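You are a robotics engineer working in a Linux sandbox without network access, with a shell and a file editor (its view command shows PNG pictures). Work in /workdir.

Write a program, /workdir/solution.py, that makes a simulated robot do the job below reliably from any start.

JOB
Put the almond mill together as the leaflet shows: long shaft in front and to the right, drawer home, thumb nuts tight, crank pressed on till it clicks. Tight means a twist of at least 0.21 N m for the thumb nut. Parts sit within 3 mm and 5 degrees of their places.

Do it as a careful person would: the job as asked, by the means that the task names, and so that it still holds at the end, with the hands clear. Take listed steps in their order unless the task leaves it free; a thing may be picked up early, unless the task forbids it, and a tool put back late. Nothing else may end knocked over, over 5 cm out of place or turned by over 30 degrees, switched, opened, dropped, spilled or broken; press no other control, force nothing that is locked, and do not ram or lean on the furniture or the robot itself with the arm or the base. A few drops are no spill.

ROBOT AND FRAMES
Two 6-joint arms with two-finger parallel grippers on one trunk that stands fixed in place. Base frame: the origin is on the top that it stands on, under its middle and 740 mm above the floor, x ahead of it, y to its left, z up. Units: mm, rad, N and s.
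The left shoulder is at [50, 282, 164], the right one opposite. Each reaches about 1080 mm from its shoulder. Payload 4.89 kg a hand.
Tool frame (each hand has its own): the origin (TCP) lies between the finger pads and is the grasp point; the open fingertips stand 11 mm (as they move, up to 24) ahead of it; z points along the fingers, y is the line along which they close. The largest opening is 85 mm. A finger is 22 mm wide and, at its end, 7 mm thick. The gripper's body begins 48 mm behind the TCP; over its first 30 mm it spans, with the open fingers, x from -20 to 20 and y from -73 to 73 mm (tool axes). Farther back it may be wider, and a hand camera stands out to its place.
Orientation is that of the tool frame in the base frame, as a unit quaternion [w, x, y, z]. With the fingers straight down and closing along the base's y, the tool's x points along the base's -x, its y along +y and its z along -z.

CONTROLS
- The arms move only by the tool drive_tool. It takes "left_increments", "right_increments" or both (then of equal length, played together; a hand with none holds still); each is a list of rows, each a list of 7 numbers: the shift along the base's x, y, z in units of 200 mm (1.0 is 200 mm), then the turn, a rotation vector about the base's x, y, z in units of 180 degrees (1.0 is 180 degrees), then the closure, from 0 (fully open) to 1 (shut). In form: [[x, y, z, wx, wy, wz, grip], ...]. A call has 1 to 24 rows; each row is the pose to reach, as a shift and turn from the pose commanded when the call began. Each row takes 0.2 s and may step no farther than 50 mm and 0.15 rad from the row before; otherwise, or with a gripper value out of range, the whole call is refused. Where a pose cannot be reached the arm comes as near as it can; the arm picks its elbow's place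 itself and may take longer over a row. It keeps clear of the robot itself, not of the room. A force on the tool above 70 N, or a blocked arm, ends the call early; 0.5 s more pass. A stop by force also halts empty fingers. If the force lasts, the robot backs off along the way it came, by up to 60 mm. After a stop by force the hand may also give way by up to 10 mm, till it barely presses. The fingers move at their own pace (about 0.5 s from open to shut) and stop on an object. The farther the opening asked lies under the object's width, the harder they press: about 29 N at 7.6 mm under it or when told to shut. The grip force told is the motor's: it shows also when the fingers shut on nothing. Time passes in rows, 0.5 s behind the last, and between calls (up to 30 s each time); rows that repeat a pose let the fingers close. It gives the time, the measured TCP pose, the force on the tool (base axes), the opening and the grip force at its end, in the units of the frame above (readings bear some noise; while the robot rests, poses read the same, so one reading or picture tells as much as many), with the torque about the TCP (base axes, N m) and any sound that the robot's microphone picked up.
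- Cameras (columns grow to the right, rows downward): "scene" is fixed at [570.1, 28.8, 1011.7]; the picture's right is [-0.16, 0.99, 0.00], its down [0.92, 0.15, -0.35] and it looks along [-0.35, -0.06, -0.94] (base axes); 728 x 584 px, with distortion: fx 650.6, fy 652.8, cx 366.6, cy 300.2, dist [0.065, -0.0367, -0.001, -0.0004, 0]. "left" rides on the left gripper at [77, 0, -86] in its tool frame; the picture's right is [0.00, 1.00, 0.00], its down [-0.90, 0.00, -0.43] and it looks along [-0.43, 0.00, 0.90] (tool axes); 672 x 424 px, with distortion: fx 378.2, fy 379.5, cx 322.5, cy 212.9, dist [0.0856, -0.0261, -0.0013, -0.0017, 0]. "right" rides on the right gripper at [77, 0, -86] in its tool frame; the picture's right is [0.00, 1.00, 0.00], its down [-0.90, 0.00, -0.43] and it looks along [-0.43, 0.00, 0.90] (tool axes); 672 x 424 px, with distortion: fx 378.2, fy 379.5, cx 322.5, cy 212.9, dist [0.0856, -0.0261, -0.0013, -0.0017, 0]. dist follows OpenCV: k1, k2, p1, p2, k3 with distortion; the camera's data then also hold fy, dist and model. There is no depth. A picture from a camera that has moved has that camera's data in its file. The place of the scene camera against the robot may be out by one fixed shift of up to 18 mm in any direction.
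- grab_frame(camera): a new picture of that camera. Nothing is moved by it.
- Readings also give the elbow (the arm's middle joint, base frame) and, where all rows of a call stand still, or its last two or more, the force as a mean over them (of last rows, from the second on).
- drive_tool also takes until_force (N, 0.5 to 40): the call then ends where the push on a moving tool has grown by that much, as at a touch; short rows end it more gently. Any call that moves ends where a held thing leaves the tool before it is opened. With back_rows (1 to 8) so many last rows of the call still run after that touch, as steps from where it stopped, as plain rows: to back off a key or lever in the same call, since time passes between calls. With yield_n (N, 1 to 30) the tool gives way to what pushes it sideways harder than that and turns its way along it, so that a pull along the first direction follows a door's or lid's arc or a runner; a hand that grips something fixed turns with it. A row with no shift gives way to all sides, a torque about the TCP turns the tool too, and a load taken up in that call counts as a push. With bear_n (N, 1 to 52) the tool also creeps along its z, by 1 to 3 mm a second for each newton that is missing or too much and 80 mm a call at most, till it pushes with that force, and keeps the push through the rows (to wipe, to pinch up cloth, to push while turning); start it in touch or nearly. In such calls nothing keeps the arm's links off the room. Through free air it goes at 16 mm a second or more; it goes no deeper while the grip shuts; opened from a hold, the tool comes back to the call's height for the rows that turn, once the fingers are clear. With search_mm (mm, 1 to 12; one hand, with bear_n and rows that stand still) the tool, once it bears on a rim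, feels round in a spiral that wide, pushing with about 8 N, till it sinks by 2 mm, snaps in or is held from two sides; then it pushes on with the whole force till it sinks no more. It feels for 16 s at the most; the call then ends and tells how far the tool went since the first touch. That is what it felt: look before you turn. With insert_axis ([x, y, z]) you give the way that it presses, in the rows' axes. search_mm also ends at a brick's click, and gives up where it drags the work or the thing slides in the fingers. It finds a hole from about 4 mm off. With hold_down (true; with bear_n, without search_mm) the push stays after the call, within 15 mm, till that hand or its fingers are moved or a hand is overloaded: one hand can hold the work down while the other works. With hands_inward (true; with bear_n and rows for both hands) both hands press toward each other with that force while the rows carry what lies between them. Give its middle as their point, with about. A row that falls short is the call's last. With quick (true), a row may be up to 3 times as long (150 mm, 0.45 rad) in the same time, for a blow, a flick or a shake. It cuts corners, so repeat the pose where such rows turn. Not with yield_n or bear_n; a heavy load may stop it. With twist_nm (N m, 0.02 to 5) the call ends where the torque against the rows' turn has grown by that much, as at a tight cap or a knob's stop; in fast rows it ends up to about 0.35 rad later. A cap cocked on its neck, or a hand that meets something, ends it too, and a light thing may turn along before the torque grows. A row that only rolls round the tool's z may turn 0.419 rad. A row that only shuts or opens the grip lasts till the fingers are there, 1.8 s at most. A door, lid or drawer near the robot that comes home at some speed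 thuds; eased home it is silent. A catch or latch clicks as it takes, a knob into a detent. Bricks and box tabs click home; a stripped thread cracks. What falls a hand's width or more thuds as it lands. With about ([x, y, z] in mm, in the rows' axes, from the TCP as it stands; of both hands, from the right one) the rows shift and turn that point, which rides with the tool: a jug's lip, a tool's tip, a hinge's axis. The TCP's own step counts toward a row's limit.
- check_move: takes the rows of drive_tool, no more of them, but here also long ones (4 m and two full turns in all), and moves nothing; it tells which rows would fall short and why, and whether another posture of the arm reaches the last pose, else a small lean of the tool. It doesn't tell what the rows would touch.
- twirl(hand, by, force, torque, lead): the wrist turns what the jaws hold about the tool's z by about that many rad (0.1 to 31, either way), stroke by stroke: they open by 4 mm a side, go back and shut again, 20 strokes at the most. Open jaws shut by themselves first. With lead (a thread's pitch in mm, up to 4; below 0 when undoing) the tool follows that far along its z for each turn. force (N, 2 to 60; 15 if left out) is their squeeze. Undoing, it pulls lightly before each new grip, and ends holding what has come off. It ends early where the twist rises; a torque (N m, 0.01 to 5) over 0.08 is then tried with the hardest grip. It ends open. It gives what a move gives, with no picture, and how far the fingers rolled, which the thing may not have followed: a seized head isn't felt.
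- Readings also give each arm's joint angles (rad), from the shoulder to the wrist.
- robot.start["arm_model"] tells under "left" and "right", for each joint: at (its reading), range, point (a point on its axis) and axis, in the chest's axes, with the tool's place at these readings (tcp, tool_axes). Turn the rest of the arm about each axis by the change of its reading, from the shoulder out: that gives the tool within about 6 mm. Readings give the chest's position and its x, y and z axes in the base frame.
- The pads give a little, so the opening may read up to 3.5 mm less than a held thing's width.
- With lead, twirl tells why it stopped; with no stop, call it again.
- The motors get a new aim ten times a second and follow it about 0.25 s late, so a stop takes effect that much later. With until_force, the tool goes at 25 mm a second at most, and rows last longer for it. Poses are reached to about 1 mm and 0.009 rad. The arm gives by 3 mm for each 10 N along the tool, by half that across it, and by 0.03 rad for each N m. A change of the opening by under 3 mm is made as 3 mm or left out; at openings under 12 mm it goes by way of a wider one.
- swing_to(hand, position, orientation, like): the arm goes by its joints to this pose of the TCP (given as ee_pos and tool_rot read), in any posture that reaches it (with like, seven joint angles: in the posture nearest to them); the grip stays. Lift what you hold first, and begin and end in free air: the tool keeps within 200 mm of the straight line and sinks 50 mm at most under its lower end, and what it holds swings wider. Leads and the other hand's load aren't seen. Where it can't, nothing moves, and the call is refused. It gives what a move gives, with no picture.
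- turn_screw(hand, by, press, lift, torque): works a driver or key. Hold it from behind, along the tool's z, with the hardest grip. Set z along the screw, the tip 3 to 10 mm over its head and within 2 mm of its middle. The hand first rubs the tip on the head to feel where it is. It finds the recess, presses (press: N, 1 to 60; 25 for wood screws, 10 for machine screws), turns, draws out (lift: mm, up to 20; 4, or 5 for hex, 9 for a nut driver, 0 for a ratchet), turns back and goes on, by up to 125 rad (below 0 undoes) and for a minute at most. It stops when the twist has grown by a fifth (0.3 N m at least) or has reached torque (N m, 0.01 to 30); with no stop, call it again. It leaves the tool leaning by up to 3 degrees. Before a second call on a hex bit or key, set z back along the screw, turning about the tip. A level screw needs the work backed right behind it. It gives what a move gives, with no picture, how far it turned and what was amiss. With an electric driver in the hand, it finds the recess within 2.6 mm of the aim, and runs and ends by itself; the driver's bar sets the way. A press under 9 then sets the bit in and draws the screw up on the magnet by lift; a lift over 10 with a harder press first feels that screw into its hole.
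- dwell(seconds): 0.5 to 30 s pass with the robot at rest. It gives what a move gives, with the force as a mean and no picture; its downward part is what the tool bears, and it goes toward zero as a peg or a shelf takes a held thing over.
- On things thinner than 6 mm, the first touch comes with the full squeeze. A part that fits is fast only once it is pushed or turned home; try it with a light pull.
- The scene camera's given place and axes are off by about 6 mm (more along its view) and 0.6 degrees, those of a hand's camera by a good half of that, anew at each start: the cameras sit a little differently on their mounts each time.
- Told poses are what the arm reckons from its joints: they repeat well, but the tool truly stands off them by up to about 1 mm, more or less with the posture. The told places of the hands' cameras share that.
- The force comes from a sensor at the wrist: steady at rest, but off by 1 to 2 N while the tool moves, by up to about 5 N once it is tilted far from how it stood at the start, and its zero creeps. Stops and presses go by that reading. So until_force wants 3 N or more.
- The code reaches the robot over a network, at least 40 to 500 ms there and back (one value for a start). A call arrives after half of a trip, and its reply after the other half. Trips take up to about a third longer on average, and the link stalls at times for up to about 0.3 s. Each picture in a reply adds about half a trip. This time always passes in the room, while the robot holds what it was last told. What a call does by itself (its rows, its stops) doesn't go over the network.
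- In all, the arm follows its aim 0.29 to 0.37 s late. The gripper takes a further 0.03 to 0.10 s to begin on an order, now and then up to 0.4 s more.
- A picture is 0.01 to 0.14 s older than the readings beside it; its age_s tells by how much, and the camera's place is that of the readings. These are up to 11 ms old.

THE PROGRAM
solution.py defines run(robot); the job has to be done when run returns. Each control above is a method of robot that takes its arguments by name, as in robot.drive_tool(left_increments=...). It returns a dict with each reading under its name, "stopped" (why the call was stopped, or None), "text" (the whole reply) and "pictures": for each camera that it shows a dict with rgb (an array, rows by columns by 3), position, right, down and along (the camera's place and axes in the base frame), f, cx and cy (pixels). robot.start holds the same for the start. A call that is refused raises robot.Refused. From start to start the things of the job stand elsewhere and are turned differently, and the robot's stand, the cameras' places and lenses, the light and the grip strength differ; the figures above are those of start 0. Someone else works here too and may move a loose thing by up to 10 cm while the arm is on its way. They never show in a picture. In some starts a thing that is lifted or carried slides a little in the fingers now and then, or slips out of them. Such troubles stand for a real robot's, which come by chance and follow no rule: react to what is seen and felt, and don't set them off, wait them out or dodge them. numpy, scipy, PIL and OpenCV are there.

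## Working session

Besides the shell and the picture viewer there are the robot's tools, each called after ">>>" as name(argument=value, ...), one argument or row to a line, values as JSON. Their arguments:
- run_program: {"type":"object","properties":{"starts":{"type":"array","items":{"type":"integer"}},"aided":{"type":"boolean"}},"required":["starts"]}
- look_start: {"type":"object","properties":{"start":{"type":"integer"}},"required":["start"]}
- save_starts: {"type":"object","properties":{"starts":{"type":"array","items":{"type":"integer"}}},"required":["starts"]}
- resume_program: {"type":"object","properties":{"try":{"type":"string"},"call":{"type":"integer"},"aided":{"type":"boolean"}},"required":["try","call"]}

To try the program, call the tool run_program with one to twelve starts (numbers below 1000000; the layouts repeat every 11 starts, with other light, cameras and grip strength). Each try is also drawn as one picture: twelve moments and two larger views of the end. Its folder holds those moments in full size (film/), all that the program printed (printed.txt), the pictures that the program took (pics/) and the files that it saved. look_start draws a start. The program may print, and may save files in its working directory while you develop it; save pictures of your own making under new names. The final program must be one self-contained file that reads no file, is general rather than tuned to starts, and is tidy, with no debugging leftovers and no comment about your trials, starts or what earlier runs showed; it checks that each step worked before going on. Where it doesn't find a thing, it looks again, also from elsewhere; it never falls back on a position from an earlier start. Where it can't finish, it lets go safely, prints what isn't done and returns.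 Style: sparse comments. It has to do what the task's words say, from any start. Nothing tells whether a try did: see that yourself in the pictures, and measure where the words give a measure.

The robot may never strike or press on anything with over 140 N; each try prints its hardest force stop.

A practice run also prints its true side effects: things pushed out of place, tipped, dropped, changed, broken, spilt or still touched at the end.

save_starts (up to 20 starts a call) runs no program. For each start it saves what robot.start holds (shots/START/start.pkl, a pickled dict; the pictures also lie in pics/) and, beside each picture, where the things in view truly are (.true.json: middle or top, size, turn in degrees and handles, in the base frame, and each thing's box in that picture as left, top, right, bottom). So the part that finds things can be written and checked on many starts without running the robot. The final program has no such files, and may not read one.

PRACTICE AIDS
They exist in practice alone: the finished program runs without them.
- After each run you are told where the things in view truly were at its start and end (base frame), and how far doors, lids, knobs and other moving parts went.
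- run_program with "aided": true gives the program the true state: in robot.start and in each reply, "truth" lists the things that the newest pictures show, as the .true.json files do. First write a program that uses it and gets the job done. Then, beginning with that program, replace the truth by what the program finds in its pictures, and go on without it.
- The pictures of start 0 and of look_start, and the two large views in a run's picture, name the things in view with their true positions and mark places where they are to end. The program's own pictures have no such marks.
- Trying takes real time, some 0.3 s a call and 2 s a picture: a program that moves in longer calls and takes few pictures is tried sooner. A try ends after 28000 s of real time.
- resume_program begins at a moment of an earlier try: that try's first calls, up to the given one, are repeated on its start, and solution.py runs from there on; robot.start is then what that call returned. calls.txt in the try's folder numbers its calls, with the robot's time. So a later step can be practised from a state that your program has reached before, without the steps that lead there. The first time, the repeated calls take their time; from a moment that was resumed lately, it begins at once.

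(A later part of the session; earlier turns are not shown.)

```bash
cd /workdir && ls && wc -l src/*.py && ls dev && cat dev/driver_plain.py && cat dev/harness.py
```

```text
dev
pics
runs
shots
solution.py
src
start0
  255 src/a_geometry.py
  110 src/b_parts.py
  137 src/c_arm.py
  366 src/d_vision.py
  252 src/e_motion.py
  262 src/f_plan.py
  151 src/g_look.py
  362 src/h_job.py
 1895 total
__pycache__
build.py
bundle.py
data.py
driver_inject.py
driver_plain.py
ed.py
exp1.py
exp_crank.py
exp_drop.py
final.py
harness.py
holds.py
kin.py
mills.pkl
mock.py
models.py
mont.py
plan_all.py
plan_crank.py
plan_rand.py
probe.py
probe2.py
probe3.py
prog.py
replay.py
routes.py
shape.py
shots.py
solution_safe.py
t_detect.py
t_fallen.py
t_rests.py
trouble.py
util.py
import sys; sys.path.insert(0,'/workdir/dev')
from harness import full
def run(robot):
    full(robot)
import sys,pickle,os; sys.path.insert(0,'/workdir/dev')
import numpy as np
np.set_printoptions(precision=2,suppress=True,linewidth=170,legacy='1.25')
import prog
from prog import *
class Spy:
    """counts calls, keeps pictures"""
    def __init__(s,robot,n=0): s.r=robot; s.n=n; s.start=robot.start; s.Refused=robot.Refused; s.last=robot.start; s.shots=[]; s.keys=set(robot.start)|{'stopped','text','pictures','fingers rolled','strokes'}
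    def __getattr__(s,k):
        f=getattr(s.r,k)
        def g(**a):
            s.n+=1; r=f(**a)
            if k=='grab_frame': s.shots.append((a['camera'],r['pictures'][a['camera']],{k:v for k,v in s.last.items() if k!='pictures'},s.n))
            elif 'left_ee_pos' in r: s.last=r
            if r.get('stopped') and 'as much as was asked' not in r['stopped']: prog.log(f'  [{s.n}] {k} stopped:',r['stopped'])
            extra={x:r[x] for x in r if x not in s.keys and 'mean' not in x and 'allow' not in x and 'stopped in row' not in x}
            if extra and k!='grab_frame': prog.log(f'  [{s.n}] extra',extra)
            return r
        return g
LOG=[]
def quiet(job):
    def log(*w):
        if not w: return
        t=f'{job.robot.n:4d} '+' '.join(str(x) for x in w); LOG.append(t); open('log.txt','a').write(t+'\n')
    prog.log=log
def save(job,tag):
    pickle.dump(dict(n=job.robot.n,extra={k:v for k,v in job.__dict__.items() if k in('poses','unseen','done','bench','origin','seated')},hands=[h.__dict__ for h in job.hands]),open(f'state_{tag}.pkl','wb')); prog.log('== state',tag,'call',job.robot.n,'t',job.robot.last.get('time_s'))
def load(robot,run,tag):
    import glob
    d=pickle.load(open(glob.glob(f'/workdir/runs/{run}*/state_{tag}.pkl')[0],'rb'))
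    job=Job(Spy(robot,d['n'])); job.__dict__.update(d['extra'])
    for h,x in zip(job.hands,d['hands']): h.__dict__.update(x)
    job.note(robot.start); return job
def finish(job): pickle.dump(job.robot.shots,open('log.pkl','wb'))

def steps(job,names):
    quiet(job)
    try:
        for name in names:
            job.install(name); save(job,name.replace(' ','_'))
    finally: finish(job)
def start_no():
    return int(os.getcwd().split('start')[-1].split('_')[0])

def full(robot,drop=(),late=False,run=None):
    import traceback
    spy=Spy(robot); box=[]
    init=Job.__init__; inst=Job.install; surv=Job.survey
    def i(self,r): init(self,r); box.append(self); quiet(self)
    def ins(self,name): inst(self,name); save(self,name.replace(' ','_'))
    def sv(self): surv(self); save(self,'survey')
    Job.__init__,Job.install,Job.survey=i,ins,sv
    def pr(*a): print(*a); prog.log('PRINT',*a)
    prog.print=pr
    rng=np.random.default_rng(start_no()); todo=list(drop); drv=Job.drive
    def drive(self,hand,poses,**o):
        if hand.part in todo and sys._getframe(1).f_code.co_name=='travel' and sys._getframe(2).f_code.co_name=='seat':
            todo.remove(hand.part); k=max(2,int(len(poses)*(rng.uniform(.75,1) if late else rng.uniform(.1,1))))
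            prog.log('INJECT',hand.part,k,len(poses)); name=hand.part
            drv(self,hand,poses[:k-1]); hand.part=None; hand.closure=max(0,1-(hand.width+25)/85); drv(self,hand,[poses[k-1]]*3)
            hand.part=name; hand.closure=1.0; return drv(self,hand,[hand.tool])
        return drv(self,hand,poses,**o)
    Job.drive=drive
    try: (run or prog.run)(spy)
    finally: finish(box[0])
```

```bash
cd /workdir && cat src/h_job.py
```

```text
# ---------------------------------------------------------------- the job

TRIES, TIGHT, SWING, STROKES, NUT_OPENING = 12, 0.25, 0.95, 50, 35.0


class Job(Scout):

    def open_at(self, hand, tool, width):
        """Goes to a pose with the narrower of the two openings, and then sets the new one."""
        if width < hand.width - 3:
            self.grip(hand, width)
        self.travel(hand, tool)
        if width > hand.width + 2:
            self.grip(hand, width)

    def release(self, hand, play):
        hand.part = None
        self.grip(hand, min(hand.width + 2 * play, OPEN))
        self.line(hand, hand.tool @ shift(-BACK_OFF * Z), 10)

    def touch(self, hand, tool, step, force):
        """Goes to a pose unless something is felt first; returns how far short the tool stopped."""
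        way = unit(tool[:3, 3] - hand.tool[:3, 3])
        self.line(hand, tool, step, until_force=force)
        return (tool - hand.tool)[:3, 3] @ way

    def glance(self, hand, name, spread, spans):
        """A loose part's pose in a new picture, and its support; None if it is gone, unchanged if it is hidden."""
        shape, view, things = KINDS[name].shape, self.view(hand), self.things(name)
        pose, support = fit(shape, self.poses[name], [view], things, spread, spans)
        log('glance', name, round(hand.width, 1), (pose - self.poses[name])[:3, 3], round(np.degrees(gap(pose, self.poses[name])[1]), 1), round(support, 2))
        if not view.shows(shape, self.poses[name], things):
            return self.poses[name], SURE
        return pose if support > SURE else None, support

    def pick(self, name, move):
        """Takes hold of a part; gives False if it does not lie quite where the move was planned for."""
        hand, grasp, planned = move.crew.hand, move.grasp, self.poses[name]
        self.tried.append((hand, planned, planned @ grasp.tool))
        self.park(move.crew.idle, move.crew.park)
        self.open_at(hand, backed(planned @ grasp.tool)[-1], grasp.width + SPREAD)
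        pose, _ = self.glance(hand, name, (10, 10, 1, 1e-4, 1e-4, 0.2), (9, 5, 3, 2))
        if pose is None:
            raise Failed(f'the {name} is not where it was')
        self.poses[name], tool = pose, pose @ grasp.tool
        if gap(tool, planned @ grasp.tool)[0] > 6 or gap(pose, planned)[1] > 0.1:
            self.tried.pop()
            return False
        self.line(hand, backed(tool)[-1])
        self.retreat = hand, hand.tool
        if self.touch(hand, tool, 4, 8) > 2 or gap(hand.tool, tool)[0] > 3:
            raise Failed(f'the hand did not get round the {name}')
        self.grip(hand, 0)
        held, hand.support = self.glance(hand, name, (4, 4, 0.4, 1e-4, 1e-4, 0.1), (14, 9, 5, 3, 2, 2))
        if abs(hand.width - grasp.width) > min(4, grasp.width / 2) or held is None or gap(held, pose)[0] > 5:
            if hand.width > 1:
                self.grip(hand, hand.width + SPREAD)
            raise Failed(f'the fingers missed the {name}')
        hand.part, hand.hold, hand.span = name, inv(hand.tool) @ held, hand.width
        self.origin, self.retreat = held, None
        self.lift(hand)
        return True

    def lift(self, hand):
        """Raises the held part off the table; if it has no room above, it is drawn aside at half the height."""
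        space, points = self.space(hand), carried(hand.width, hand.part, hand.hold)
        low, offsets = shift(LIFT / 2 * Z) @ hand.tool, [LIFT / 2 * Z] + [1.5 * LIFT * yaw[:3, 0] for yaw in yaws(12)]
        ways = [[shift(offset / 2) @ low, shift(offset) @ low] for offset in offsets]
        way = ways[0] if space.room(ways[0], points) > 0 else max(ways, key=lambda way: space.room(way, points))
        log(*(('lift aside', (way[-1] - low)[:3, 3]) if way is not ways[0] else ()))
        self.drive(hand, [blend(hand.tool, low, 0.5), low] + way)

    def check_hold(self, hand, view):
        """Follows the held part if it has slid or swung in the fingers."""
        name, pinch = hand.part, hand.tool @ shift((fingertip(hand.width) - 6) * Z)
        pose, support = follow(KINDS[name].shape, self.poses[name], pinch, view, self.things(name), hand.support)
        log('  held', (inv(pinch) @ pose @ inv(self.poses[name]) @ pinch)[:3, 3], np.degrees(rotvec(inv(pinch) @ pose @ inv(self.poses[name]) @ pinch)), round(hand.support, 2), round(support, 2))
        moved = gap(pose, self.poses[name])
        if support > 0.3 and np.any(np.greater(moved, (0.5, 0.008))):
            self.poses[name], hand.hold = pose, inv(hand.tool) @ pose
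        if support < max(0.3, 0.68 * hand.support) or moved[1] > 0.4:
            raise Failed(f'the {name} does not sit right in the fingers')
        hand.support = support

    def set_down(self, hand, spot):
        name, tool = hand.part, spot @ inv(hand.hold)
        self.travel(hand, shift(2 * LIFT * Z) @ tool)
        self.touch(hand, shift(-4 * Z) @ tool, 2, 5)
        self.release(hand, SPREAD / 2)
        self.poses[name] = spot

    def put_back(self, hand):
        """Sets the held part down where it came from, or else on any free spot."""
        planner, tool = Planner(hand.part, self.poses, self.hands, []), inv(hand.hold)
        places, space = planner.places(self.origin, hand), self.space(hand)
        empty, loaded = carried(hand.width + SPREAD), carried(hand.width, hand.part, hand.hold)
        was = [self.origin] if self.origin[2, 3] < 35 else []
        for spot in chain(was, *(planner.spots(rest, tool, places) for rest in was + [np.eye(4)])):
            over = [shift(height * Z) @ spot @ tool for height in (LIFT, 2 * LIFT)]
            if lean(spot @ tool) < PICK_LEAN and space.room(backed(spot @ tool), empty) > 0 and space.room(over, loaded) > 0:
                try:
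                    return self.set_down(hand, spot)
                except NoWay:
                    continue
        raise NoWay(f'there is no place for the {hand.part}')

    def frame_of(self, name, views):
        """The mill's frame as it follows from the thing that a part sits on, seen in these pictures."""
        base, mill = STEPS[name].base, self.poses['mill']
        seen, support = fit(KINDS['mill'].shape, mill, views, self.things('mill'), (2, 2, 1, 0.003, 0.003, 0.006), (6, 3, 2, 2))
        log('  mill', (seen - mill)[:3, 3], round(support, 2))
        seen = seen if support > 0.3 else mill
        if base != 'mill':
            home = seen @ STEPS[base].home
            pose, support = fit(KINDS[base].shape, home, views, self.things(base), (1, 1, 0.5, 1e-4, 0.003, 0.008), (4, 3, 2, 2), seen)
            log('  base', (inv(home) @ pose)[:3, 3], np.degrees(rotvec(inv(home) @ pose)), round(support, 2))
            seen = pose @ inv(STEPS[base].home) if support > 0.3 else seen
        return seen

    def line_up(self, hand, seat):
        """Hovers the held part over its seat, judged with both in one picture; returns the mill's frame."""
        for _ in range(4):
            view = self.view(hand)
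            self.check_hold(hand, view)
            mill = self.frame_of(hand.part, [view])
            tool = mill @ shift(STEPS[hand.part].hover) @ seat @ inv(hand.hold)
            settled = gap(hand.tool @ hand.hold, tool @ hand.hold)[0] < 0.8
            if self.space(hand).room([tool, mill @ seat @ inv(hand.hold)], carried(hand.width)) < -1.5:
                raise Failed(f'the {hand.part} has slid too far in the fingers')
            self.line(hand, tool, 10)
            if settled:
                break
        return mill

    def feed(self, hand, goal, way):
        """Brings the held part to its goal by touch; returns how far short it stays."""
        tool = goal @ inv(hand.hold)
        far = gap(hand.tool, tool)[0]
        if self.touch(hand, shift(-4 * way) @ tool, max(2, far / 35), 6) < 1.5:
            self.touch(hand, shift(3 * way) @ tool, 1, 5)
        return (tool - hand.tool)[:3, 3] @ way

    def feel_round(self, hand, goal, way, force):
        """Lets a part that is caught on a rim find its way in; returns how far short it stays."""
        self.drive(hand, [hand.tool] * 2, bear_n=force, search_mm=3, insert_axis=way.tolist())
        return (goal - hand.tool @ hand.hold)[:3, 3] @ way

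    def press(self, hand, way):
        """Pushes in small steps, then eases off; tells whether the part clicked home."""
        start, slack = hand.tool, hand.force
        for pushed in np.arange(1.5, 18, 1.5):
            self.drive(hand, [shift(1.5 * way) @ hand.tool])
            push, gone = (slack - hand.force) @ way, (hand.tool - start)[:3, 3] @ way
            log('  press', pushed, round(push, 1), round(gone, 1), hand.force, hand.torque, hand.width, self.reply.get('heard'))
            clicked = any(word in str(self.reply.get('heard')) for word in ('snap', 'click'))
            if clicked or push > 35 or gone > 7:
                break
        self.drive(hand, [shift((gone - pushed) * way) @ hand.tool])
        return clicked

    def seat(self, hand, seat):
        name, step = hand.part, STEPS[hand.part]
        self.travel(hand, self.poses['mill'] @ shift(step.hover) @ seat @ inv(hand.hold))
        for _ in range(3):
            mill = self.line_up(hand, seat)
            goal, way = mill @ seat, -mill[:3, :3] @ unit(step.hover)
            self.retreat = hand, hand.tool
            short = self.feed(hand, goal, way)
            if short > 3:
                short = self.feel_round(hand, goal, way, 10)
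            log('seat', name, 'short', round(short, 1), (inv(goal) @ hand.tool @ hand.hold)[:3, 3], hand.force)
            if -5 < short < step.near and (name != 'crank' or self.press(hand, way)):
                self.retreat = None
                self.release(hand, step.play)
                self.poses[name] = self.poses['mill'] @ seat
                return
            self.back_out()
        raise Failed(f'the {name} does not go in')

    def back_out(self):
        if self.retreat:
            (hand, tool), self.retreat = self.retreat, None
            self.line(hand, tool, 5)

    def choose(self, runs, width, *but):
        """Of several runs of tool poses, the one that leaves a hand the most room."""
        crews = all_crews(self.hands, self.things(*but))
        rated = [(2 * min(crew.space.room(backed(run[0]) + run, carried(width)), AMPLE), crew, run) for crew in crews for run in runs]
        room, crew, run = max(rated, key=lambda r: r[0] - r[1].strain(r[2][0]) - gap(r[1].hand.tool, r[2][0])[0] / 200
                              - gap(r[1].hand.tool, r[2][0])[1] / 3)
        log('choose', crew.hand.side, room / 2)
        if room < 0:
            raise NoWay('no hand has room')
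        self.park(crew.idle, crew.park)
        self.open_at(crew.hand, backed(run[0])[-1], width)
        self.retreat = crew.hand, crew.hand.tool
        return crew.hand, run

    def push_drawer(self):
        """Pushes the drawer home with shut fingers, by its back wall or by its knob."""
        drawer, home = self.poses['drawer'], self.poses['mill'] @ STEPS['drawer'].home
        runs = [[at @ Grasp(np.array([0, y, z]), c, 0, 0, 12).tool for at, y in ((drawer, touch - 9), (home, touch))]
                for touch, z in ((35.6, 41.4), (-84.8, 28)) for c in both(Y)]
        hand, (start, end) = self.choose(runs, 0, 'drawer')
        if self.touch(hand, start, 4, 6) > 2:
            raise Failed('the fingers did not get to the drawer')
        self.touch(hand, shift(6 * home[:3, 1]) @ end, 1.5, 5)
        log('drawer pushed', (hand.tool - end)[:3, 3], hand.force)
        self.line(hand, shift(-5 * home[:3, 1]) @ hand.tool)
        self.line(hand, shift(BACK_OFF * Z) @ hand.tool, 10)
        self.retreat, self.poses['drawer'] = None, home
        return hand

    def rolls(self, hand, angle):
        return [hand.tool @ turn(a * Z) for a in np.linspace(0, angle, int(abs(angle) / 0.4) + 2)[1:]]

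    def regrip(self, hand, start):
        """Rolls back and takes a new grip on the nut, giving way to the side force of the last one."""
        pushed = hand.force
        self.grip(hand, NUT_OPENING)
        back = self.rolls(hand, rotvec(inv(hand.tool) @ start)[2])
        self.drive(hand, back + [shift(np.clip(0.1 * (pushed - hand.force), -1, 1) * (1, 1, 0)) @ back[-1]])
        self.grip(hand, 0)
        if abs(hand.width - NUT_WIDTH) > 4:
            self.grip(hand, NUT_OPENING)
            raise Failed('the fingers missed the nut')

    def pull_tight(self, hand):
        """Turns on in small steps, each read at rest; tells whether the twist got high enough."""
        slack, most = hand.torque, 0
        for _ in range(12):
            self.drive(hand, self.rolls(hand, 0.05))
            most = max(most, (slack - hand.torque) @ hand.tool[:3, 2])
            log('  pull', round((slack - hand.torque) @ hand.tool[:3, 2], 2), hand.force)
            if most > 1.25 * TIGHT:
                break
        return most > TIGHT

    def tighten(self, name):
        """Runs a nut down in strokes that keep the fingers clear of the hopper, then pulls it tight."""
        home = self.poses['mill'] @ STEPS[name].home
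        sweeps = [[home @ nut_grasp(c).tool @ turn(a * Z) for a in (0, -SWING, SWING)] for c in both(Y)]
        hand, (tool, *_) = self.choose(sweeps, NUT_OPENING, name)
        tool = self.frame_of(name, [self.view(hand)]) @ inv(self.poses['mill']) @ tool
        self.line(hand, backed(tool)[-1])
        if self.touch(hand, tool, 4, 8) > 2:
            raise Failed(f'the hand did not get round the {name}')
        stiff = False
        for _ in range(STROKES):
            self.regrip(hand, tool @ turn(-SWING * Z))
            if stiff and self.pull_tight(hand):
                self.grip(hand, NUT_OPENING)
                self.back_out()
                self.poses[name] = home
                return hand
            slack = hand.torque
            stiff = not stiff and (self.drive(hand, self.rolls(hand, 2 * SWING), twist_nm=TIGHT / 2) is not None
                                   or (slack - hand.torque) @ tool[:3, 2] > TIGHT / 2)
            log('  stroke', stiff, round(hand.width, 1), round((slack - hand.torque) @ tool[:3, 2], 2), hand.force, (inv(tool) @ hand.tool)[:3, 3])
        self.grip(hand, NUT_OPENING)
        raise Failed(f'the {name} does not get tight')

    def fasten(self, name):
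        """What a part needs after it is let go; returns the hand that did it, if any."""
        if name == 'drawer':
            return self.push_drawer()
        return self.tighten(name) if 'nut' in name else None

    def measure(self, name, views):
        """Where a part that has been put in sits in the mill's frame, and the support for that."""
        mill, axis = self.poses['mill'], STEPS[name].axis
        swings = np.arange(0, 2 * PI, PI / 12) if name == 'crank' else [0]
        spread = np.r_[3, 3, 3, 0.08 - 0.0799 * (axis if axis is not None and name != 'crank' else np.zeros(3))]
        fits = [fit(KINDS[name].shape, self.poses[name] @ turn(a * X), views, self.things(name), spread, (12, 9, 5, 3, 2, 2), mill)
                for a in swings]
        pose, support = max(fits, key=lambda f: f[1])
        return inv(mill) @ pose, support

    def sits_right(self, name, hand):
        """Checks a part from three sides or more, each camera placed by what the part sits on."""
        views = []
        for view in chain([self.view(hand)], self.sights(apply(self.poses[name], KINDS[name].shape.middle), 2)):
            view.camera = self.poses['mill'] @ inv(self.frame_of(name, [view])) @ view.camera
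            views.append(view)
            if len(views) > 2:
                pose, support = self.measure(name, views)
                log('check', name, (pose - STEPS[name].home)[:3, 3], np.degrees(rotvec(inv(self.poses[name]) @ self.poses['mill'] @ pose)), round(support, 2))
                if support > SURE and STEPS[name].takes(pose):
                    return True
                if support > SURE and len(views) > 3:
                    self.poses[name] = self.poses['mill'] @ pose
                    return False
        raise Failed(f'the {name} is not in its place')

    def is_in(self, name):
        step = STEPS[name]
        return step.takes(inv(self.poses['mill']) @ self.poses[name], gap(step.seats[0], step.home)[0])

    def bring(self, name):
        """One move of a part toward its seat; returns the hand that made it."""
        move = Planner(name, self.poses, self.hands, self.tried).plan(self.poses[name])
        hand = move.crew.hand
        log('plan', name, hand.side, move.crew.park[:3, 3], 'room', round(move.room, 1), 'lean', round(np.degrees(lean(self.poses[name] @ move.grasp.tool))),
            ('spot', move.spot[:2, 3], round(np.degrees(tipping(move.spot)))) if move.seat is None else round(np.degrees(lean(move.seat @ move.grasp.tool))))
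        if self.pick(name, move):
            if move.seat is None:
                self.set_down(hand, move.spot)
                self.find_again(name)
            else:
                self.seat(hand, move.seat)
        return hand

    def let_go(self):
        """Draws back from whatever was begun, and sets a held part down."""
        self.back_out()
        for hand in self.hands:
            if hand.part:
                self.put_back(hand)

    def install(self, name):
        hand, unsure = self.hands[0], False
        for _ in range(TRIES):
            try:
                if unsure:
                    self.let_go()
                    self.find_again(name)
                    unsure = False
                if not self.is_in(name):
                    hand = self.bring(name)
                if self.is_in(name):
                    hand = self.fasten(name) or hand
                    if self.sits_right(name, hand):
                        self.done.append(name)
                        return
            except Lost:
                raise
            except Failed as trouble:
                print(f'Trying again: {trouble}.')
                unsure = True
        raise Failed(f'the {name} could not be put in')

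    def leave(self):
        """Lets go of whatever is held and takes both hands clear."""
        for act, *details in [(self.let_go,)] + [(self.park, hand) for hand in self.hands]:
            try:
                act(*details)
            except Exception as trouble:
                print(f'While leaving: {trouble}.')


def run(robot):
    job = Job(robot)
    try:
        job.survey()
        for name in STEPS:
            job.install(name)
    except Exception as trouble:
        log(__import__('traceback').format_exc())
        print(f'Stopped: {trouble}.')
    job.leave()
    missing = [name for name in STEPS if name not in job.done]
    print(f'Not done: {", ".join(missing)}.' if missing else 'The almond mill is together.')
```

```bash
cd /workdir && cat src/e_motion.py src/g_look.py
```

```text
# ---------------------------------------------------------------- moving

ROOM = np.array([[-280.0, -760.0, -2.5], [570.0, 760.0, 1500.0]])
KERBS = [(Shape([box('unseen', (-300, 600), (s * 520, s * 800), (0, 140)),
                 box('unseen', (130, 600), (s * 440, s * 800), (0, 60)),
                 box('unseen', (330, 600), (s * 440, s * 800), (0, 290))]), np.eye(4)) for s in (-1, 1)]
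COLLARS = [(Shape([Rod('unseen', 28 * Z, 88 * Z, 100)]), shift(shoulder(side) * (1, 1, 0))) for side in INWARD]
LEVERS = np.array([500.0, 500.0, 420.0, 260.0, 260.0, 100.0])
MARGIN, ARM_MARGIN, HUB = 14.0, 22.0, 69.0
ROW_MM, ROW_RAD, ROWS = 40.0, 0.12, 24
GUARDED = 'the arm keeps clear of the robot'


class NoWay(Failed):
    """The arm cannot get there."""


class Lost(Failed):
    """A part is nowhere to be seen."""


def between(a, b, step):
    return np.linspace(a, b, int(np.abs(b - a) @ LEVERS / step) + 2)


def carried(width, part=None, hold=None):
    """Points on the gripper and its load, in the tool frame."""
    points = Gripper.at(width).points
    return np.r_[points, apply(hold, KINDS[part].points)] if part else points


class Space:
    """What one arm has to keep clear of: the room, the things, itself and the idle arm."""

    def __init__(self, side, things, idle_joints):
        self.side = side
        self.idle, tools = links(next(s for s in INWARD if s != side), idle_joints)
        self.things = things + POST + KERBS + [(Gripper.at(OPEN).whole, tools[0])]

    def clearances(self, joints, points, more=()):
        """For each row of joint angles, how near the arm and these points of the tool come to things, and to the arms.

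        The links are known less well than the tool, so their distances count for less.
        """
        arm, tools = links(self.side, joints)
        balls, radii = link_balls(arm[3:])
        tips = points @ tools[:, :3, :3].transpose(0, 2, 1) + tools[:, None, :3, 3]
        spots, sizes = np.concatenate([balls, tips], 1), np.r_[radii, np.zeros(len(points))]
        limit = np.minimum(np.minimum(spots - ROOM[0], ROOM[1] - spots).min(2), sizes + 3 * MARGIN)
        room = nearness(spots, [*self.things, *more], limit)
        upper, flange, tool = (part.min(1) for part in np.split(room - sizes, [len(link_balls(arm[3:8])[1]), len(radii)], 1))
        wrist, wrist_radii = link_balls(arm[6:])
        arms = [(link_distance(link, balls) - radii).min(1) for link in self.idle]
        arms += [(link_distance(link, wrist) - wrist_radii).min(1) - 11 for link in arm[:3]]
        arms += [link_distance(link, tips[:, ::4]).min(1) for link in arm[:6]]
        arms += [link_distance(link, tips[:, ::4]).min(1) - 8 for link in self.idle]
        arms += [norm(tips - hub[:, None], axis=2).min(1) - HUB for hub, _, _ in arm[2:4]]
        things = [np.maximum(upper - 18, upper / 3 - 3), flange - 6, tool, nearness(tips, COLLARS, 3 * MARGIN).min(1)]
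        return np.array([np.min(things, 0), np.min(arms, 0) - ARM_MARGIN])

    def room(self, tools, points, more=()):
        """The least clearance over these tool poses; -inf where one is out of reach or the wrist would wind round."""
        joints = [reach(self.side, tool) for tool in tools]
        if any(q is None for q in joints) or np.abs(np.diff(joints, axis=0)).max(initial=0) > 2:
            return -np.inf
        return self.clearances(np.array(joints), points, more).min()


class Hand:
    """One arm: its readings, its camera's mount, and the part it holds with that part's pose in the tool frame."""

    def __init__(self, side):
        self.side, self.closure, self.mount = side, 0.0, np.eye(4)
        self.part = self.hold = self.span = self.support = None

    def read(self, reply):
        self.tool = shift(reply[self.side + '_ee_pos'])
        self.tool[:3, :3] = Rotation.from_quat(np.roll(reply[self.side + '_tool_rot'], -1)).as_matrix()
        self.joints = np.delete(np.array(reply[self.side + '_joint angles'], float), 2)
        self.width = float(reply[self.side + '_gripper_width'])
        self.force = np.array(reply[self.side + '_contact_force'], float)
        self.torque = np.array(reply[self.side + '_wrist_torque'], float)

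    def mirrored(self, point):
        """A point given for the left side, on this hand's side."""
        return np.array(point, float) * (1, -INWARD[self.side], 1)

    def rows(self, poses):
        """The argument that takes the tool through these poses."""
        moves = [np.r_[(pose - self.tool)[:3, 3] / 200, rotvec(pose @ inv(self.tool)) / PI, self.closure] for pose in poses]
        return {self.side + '_increments': np.array(moves).tolist()}

    def parked(self, park):
        return shift(self.mirrored(park)) @ DOWN

    def body(self, own_view=False):
        gripper = Gripper.at(self.width)
        return [(arm_shape(self.side, self.joints), np.eye(4)), (gripper.fingers if own_view else gripper.whole, self.tool)]


class Cell:
    """The robot among the things it knows of."""

    def __init__(self, robot):
        self.robot, self.poses, self.done = robot, {}, []
        self.hands = [Hand(side) for side in INWARD]
        self.unseen = [(Shape([box('unseen', (250, 700), (-350, 350), (0, 270))]), np.eye(4))]
        self.tried, self.retreat, self.origin = [], None, None
        self.note(robot.start)

    def note(self, reply):
        for hand in self.hands:
            hand.read(reply)
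            if hand.part:
                self.poses[hand.part] = hand.tool @ hand.hold
        return reply

    def other(self, hand):
        return self.hands[hand is self.hands[0]]

    def things(self, *but):
        return [(KINDS[name].shape, pose) for name, pose in self.poses.items() if name not in but]

    def space(self, hand, *but):
        return Space(hand.side, self.things(hand.part, *but) + self.unseen, self.other(hand).joints)

    def view(self, hand=None):
        """A new picture from a hand's camera, or from the scene camera."""
        camera = hand.side if hand else 'scene'
        blockers = POST + [part for h in self.hands for part in h.body(h is hand)]
        return View(self.robot.grab_frame(camera=camera)['pictures'][camera], blockers, hand.mount if hand else np.eye(4))

    def lose(self, hand):
        """Takes the part that has left a hand to lie straight below, clear of the fingers; returns its name."""
        name, hand.part = hand.part, None
        shape, fingers = KINDS[name].shape, apply(hand.tool, carried(hand.width))
        while (above(apply(self.poses[name], shape.middle[None]), self.things(name))[0] > 22
               or shape.distance(apply(inv(self.poses[name]), fingers)).min() < 3):
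            self.poses[name] = shift(-5 * Z) @ self.poses[name]
        return name

    def drive(self, hand, poses, **options):
        """Takes the tool through these poses; returns why it was stopped, or None."""
        for first in range(0, len(poses), ROWS):
            try:
                self.reply = self.note(self.robot.drive_tool(**hand.rows(poses[first:first + ROWS]), **options))
            except self.robot.Refused as refusal:
                raise Failed(f'a move was refused: {refusal}') from refusal
            if hand.part and (hand.width < 0.5 * hand.span or 'left the tool' in str(self.reply['stopped'])):
                raise Failed(f'the {self.lose(hand)} slipped out of the hand')
            if self.reply['stopped']:
                return self.reply['stopped']
            if 'out of reach' in self.reply['text']:
                return GUARDED
        return None

    def line(self, hand, goal, step=20.0, **options):
        far, angle = gap(hand.tool, goal)
        count = int(max(far / step, angle / ROW_RAD * ROW_MM / max(step, 20))) + 1
        return self.drive(hand, [blend(hand.tool, goal, (k + 1) / count) for k in range(count)], **options)

    def grip(self, hand, width):
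        hand.closure = float(np.clip(1 - width / OPEN, 0, 1))
        self.drive(hand, [hand.tool])

    def route(self, hand, goal):
        """Joint angles through which the arm gets to the goal's with room to spare: two trees grow till they meet."""
        space, points = self.space(hand), carried(hand.width, hand.part, hand.hold)
        ends = np.array([hand.joints, goal])
        at_ends, end_tools = space.clearances(ends, points), links(hand.side, ends)[1]
        if space.clearances(goal, carried(hand.width)).min() < -1:
            raise NoWay(f'the {hand.side} hand has no room there')

        def free(joints, margin):
            away = norm(links(hand.side, joints)[1][:, None, :3, 3] - end_tools[:, :3, 3], axis=2)
            near_ends = (at_ends[:, None] - 1 + 0.05 * np.maximum(away - 25, 0)).min(2)
            need = np.minimum(near_ends, np.clip(near_ends.min(0), 1, np.array(margin)[:, None]))
            return np.all(space.clearances(joints, points) >= need, axis=0)

        def targets(count):
            yield goal
            for height, tool in product(range(30, 240, 30), end_tools):
                yield reach(hand.side, shift(height * Z) @ tool)
            rng = np.random.default_rng(count)
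            for scatter in np.linspace(60, 300, count):
                tool = tool_at(hand.side, ends[0] + np.clip(rng.uniform(-0.3, 1.3), 0, 1) * (goal - ends[0]))
                offset = scatter * rng.uniform(0.2, 1) * (0.6 * rng.normal(size=3) + 0.5 * Z)
                yield reach(hand.side, shift(offset) @ tool @ turn(rng.normal(size=3) * scatter / 1000))

        def grow(paths, target, margin):
            path = min(paths, key=lambda p: norm((p[-1] - target) * LEVERS))
            way = between(path[-1], target, 12)
            blocked = np.flatnonzero(~free(way, margin))
            if not len(blocked):
                paths.append(path + [target])
                return paths[-1]
            if blocked[0] > 3:
                paths.append(path + [way[blocked[0] - 3]])
            return None

        def shortened(path, margin):
            corners = [path[0]]
            while len(path) > 1:
                k = next(k for k in range(len(path) - 1, 0, -1) if k == 1 or free(between(path[0], path[k], 12), margin).all())
                path = path[k:]
                corners.append(path[0])
            return corners

        for *margin, count in ((MARGIN, MARGIN, 50), (10, 7, 60), (5.5, 2.5, 200)):
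            trees = [[[end]] for end in ends]
            for target in targets(count):
                there, back = (grow(tree, target, margin) for tree in trees) if target is not None else (None, None)
                if there and back:
                    log(*(('route', margin) if margin[0] < MARGIN else ()))
                    return shortened(there + back[-2::-1], margin)
        raise NoWay(f'the {hand.side} arm has no free way')

    def step_clear(self, hand):
        """Takes the roomiest short step that the arm's own guard allows."""
        space, points = self.space(hand), carried(hand.width, hand.part, hand.hold)
        ways = unit(np.array([way for way in product((-1, 0, 1), repeat=3) if any(way)]))
        steps = [[shift(far * way) @ hand.tool for far in (8, 16, 32)] for way in ways]
        for room, step in sorted(((space.room(step, points), step) for step in steps), key=lambda s: -s[0]):
            if room > 0 and 'fall short' not in self.robot.check_move(**hand.rows(step))['text']:
                log('step clear', (step[-1] - hand.tool)[:3, 3], room)
                self.drive(hand, step)
                return

    def way_to(self, hand, goal):
        """Evenly paced tool poses along a route."""
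        joints = reach(hand.side, goal)
        if joints is None:
            raise NoWay(f'the {hand.side} arm cannot reach that far')
        corners, poses = self.route(hand, joints), []
        for a, b in zip(corners, corners[1:]):
            tools = links(hand.side, between(a, b, 3))[1]
            effort = np.cumsum([0] + [np.max(np.divide(gap(A, B), (ROW_MM, ROW_RAD))) for A, B in zip(tools, tools[1:])])
            paces = np.r_[0.4, np.ones(int(effort[-1])), 0.4]
            poses += [tools[k] for k in np.searchsorted(effort, np.cumsum(paces) / paces.sum() * effort[-1] - 1e-9)]
        first, last = hand.tool[:3, 3] - tool_at(hand.side, corners[0])[:3, 3], goal[:3, 3] - poses[-1][:3, 3]
        return [shift(offset) @ pose for offset, pose in zip(np.linspace(first, last, len(poses)), poses)]

    def travel(self, hand, goal):
        for _ in range(3):
            stopped = self.drive(hand, self.way_to(hand, goal))
            if stopped != GUARDED:
                break
            self.step_clear(hand)
        if stopped or gap(hand.tool, goal)[0] > 8:
            raise Failed(f'the {hand.side} arm was held up: {stopped}')


# ---------------------------------------------------------------- looking for things

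SURVEYS = ((((330, 190, 410), (170, 60, 0)), ((300, 200, 410), (240, 220, 0))),
           (((360, 130, 450), (100, 0, 0)), ((230, 230, 450), (300, 0, 0))))
SWEEP = list(product((60, 230, 400), (-300, -110, 110, 300), [20]))
ENDS = {'drawer': brass_knob, 'long roller': long_shaft}
SURE, PLAIN = 0.4, 0.72


class Scout(Cell):
    """Finds the things with the hands' cameras."""

    def park(self, hand, pose=None):
        pose = hand.parked(PARKS[0]) if pose is None else pose
        if gap(hand.tool, pose)[0] > 20:
            try:
                self.travel(hand, pose)
            except NoWay:
                self.travel(self.other(hand), self.other(hand).parked(PARKS[1]))
                self.travel(hand, pose)

    def vantages(self, hand, target, distance, leans, slant):
        """Tool poses in free air from which the hand's camera sees the target, the nearest first."""
        space, found = self.space(hand), []
        screens = POST + self.other(hand).body()
        mill = [(KINDS['mill'].shape, self.poses['mill'])]
        screens += mill if nearness(target[None], mill, 20)[0] > 15 else []
        for tilt, bearing in product(np.radians(leans), yaws(12)):
            eye = target + distance * apply(bearing @ turn(tilt * Y), Z)
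            for roll in yaws(8):
                tool = aim(eye, target, apply(bearing @ roll, X)) @ inv(CAMERA)
                joints = reach(hand.side, tool) if lean(tool) < slant else None
                if joints is None or space.clearances(joints, carried(hand.width)).min() < MARGIN + 4:
                    continue
                if not any(shape.hides(apply(inv(pose), eye), apply(inv(pose), target[None]), -12)[0]
                           for shape, pose in screens + [(arm_shape(hand.side, joints), np.eye(4))]):
                    found.append((norm((joints - hand.joints) * LEVERS), tool))
        return [tool for _, tool in sorted(found, key=lambda f: f[0])]

    def tour(self, hand, target, count, distance=270, leans=(10, 30, 50), slant=PI / 3):
        """Pictures of a target from unlike sides."""
        self.park(self.other(hand))
        tools, visited = self.vantages(hand, target, distance, leans, slant), []
        for _ in range(min(len(tools), count + 3)):
            tools.sort(key=lambda tool: -min([gap(tool, v)[1] for v in visited] + [1.6]))
            try:
                self.travel(hand, tools.pop(0))
            except Failed:
                continue
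            visited.append(hand.tool)
            yield self.view(hand)
            if len(visited) == count:
                return

    def nearest_first(self, point):
        return sorted(self.hands, key=lambda hand: norm(point - shoulder(hand.side)))

    def sights(self, target, count, distance=270):
        """Pictures of a target, so many from one hand and then from the other."""
        for hand in self.nearest_first(target):
            yield from self.tour(hand, target, count, distance)

    def find_mill(self):
        shots = []
        for survey in SURVEYS:
            for eye, target in survey:
                for hand in self.hands:
                    self.travel(hand, aim(hand.mirrored(eye), hand.mirrored(target), -X) @ inv(CAMERA))
                shots += [(hand, self.view(hand)) for hand in self.hands]
            mill, support = search_mill([view for _, view in shots])
            log('mill', mill[:3, 3], support)
            if support > 0.25:
                self.poses['mill'] = mill
                return shots
        raise Failed('the mill was not found')

    def survey(self):
        shots = self.find_mill()
        views, mill = [view for _, view in shots], self.poses['mill']
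        leaflet = search_leaflet(mill, views + [self.view()])
        if leaflet is None:
            self.unseen = [(Shape([box('unseen', (-330, 330), (150, 400), (0, 270))]), mill)]
        else:
            self.poses['leaflet'], self.unseen = leaflet, []
        for hand in self.hands:
            own = [view for h, view in shots if h is hand]
            own += self.tour(hand, apply(mill, 70 * Z), 3, 250, (15, 25), 0.3)
            hand.mount, self.poses['mill'] = calibrate(own, hand.tool, self.poses['mill'])
            log('mount', hand.side, hand.mount[:3, 3], 'mill', self.poses['mill'][:3, 3])
            for view in own:
                view.camera = view.told @ hand.mount
        names = ('drawer', 'short roller', 'long roller', 'hopper', 'lid', 'roller rest', 'crank', 'first nut', 'second nut')
        for name in names:
            kind = KINDS[name.replace('long', 'short')]
            pose, support = search(kind.shape, kind.rests[0], views, self.things(), AREA)
            log('search', name, None if pose is None else (pose[:3, 3], round(np.degrees(rotvec(pose)[2]))), round(support, 2))
            if support > SURE:
                self.poses[name] = pose
        for name in names:
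            if name in STEPS and name not in self.poses:
                self.find(name)
        self.tell_ends('long roller', 'short roller')
        self.tell_ends('drawer')

    def spot(self, name, target, guesses, distance):
        """Takes pictures of a place and searches them for a part, however it lies."""
        kind, views = KINDS[name.replace('long', 'short')], list(islice(self.sights(target, 3, distance), 3))
        area = [(c - 0.6 * distance, c + 0.6 * distance) for c in target[:2]]
        pose, support = search_fallen(kind, views, self.things(name), area, guesses) if len(views) > 1 else (None, 0)
        log('spot', name, target, len(views), None if pose is None else (apply(pose, kind.shape.middle), round(np.degrees(tipping(pose))), round(kind.shape.lowest(pose), 1)), round(support, 2))
        return pose, support

    def find(self, name):
        """Looks for a part where it was last, then all over the table; in doubt, again from nearer."""
        shape, last = KINDS[name].shape, [self.poses[name]] if name in self.poses else []
        targets = [np.array(place, float) for place in SWEEP] + [apply(self.poses['mill'], 140 * Z)]
        for pose in last:
            middle = apply(pose, shape.middle)
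            targets = [middle] + sorted(targets, key=lambda target: norm((target - middle)[:2]))
        for target in targets:
            pose, support = self.spot(name, target, last, 270)
            if support > SURE / 2 and (support < PLAIN or norm(pose[:3, 3] - target) > 80):
                pose, support = self.spot(name, apply(pose, shape.middle), [pose], min(160 + 2 * shape.radius, 270))
            if support > SURE + 0.05:
                self.poses[name] = pose
                return
        raise Lost(f'the {name} was not found')

    def tell_ends(self, *names):
        """Makes sure which of these like parts is the first one named, and which way round it lies."""
        shape, others = KINDS[names[0].replace('long', 'short')].shape, self.things(*names)
        parts, views, support = [self.poses[name] for name in names], [], np.zeros(2)
        for view in self.sights(np.mean([part[:3, 3] for part in parts], 0), 3):
            views.append(view)
            parts = [fit(shape, part, views, others, (3, 3, 1, 1e-4, 1e-4, 0.03), slack=SLACK)[0] for part in parts]
            ends = [part @ yaw for part in parts for yaw in yaws(2)]
            support = np.array([ENDS[names[0]](end, views, others + [(shape, part) for part in parts]) for end in ends])
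            log('ends', names[0], np.round(support, 2))
            if support.max() > max(SURE, 1.8 * np.sort(support)[-2]):
                break
        if support.max() < max(0.25, 1.2 * np.sort(support)[-2]):
            raise Failed(f'the ends of the {names[0]} could not be told apart')
        del parts[support.argmax() // 2]
        self.poses.update(zip(names, [ends[support.argmax()]] + parts))

    def find_again(self, name):
        self.find(name)
        if name in ENDS:
            self.tell_ends(name)
```

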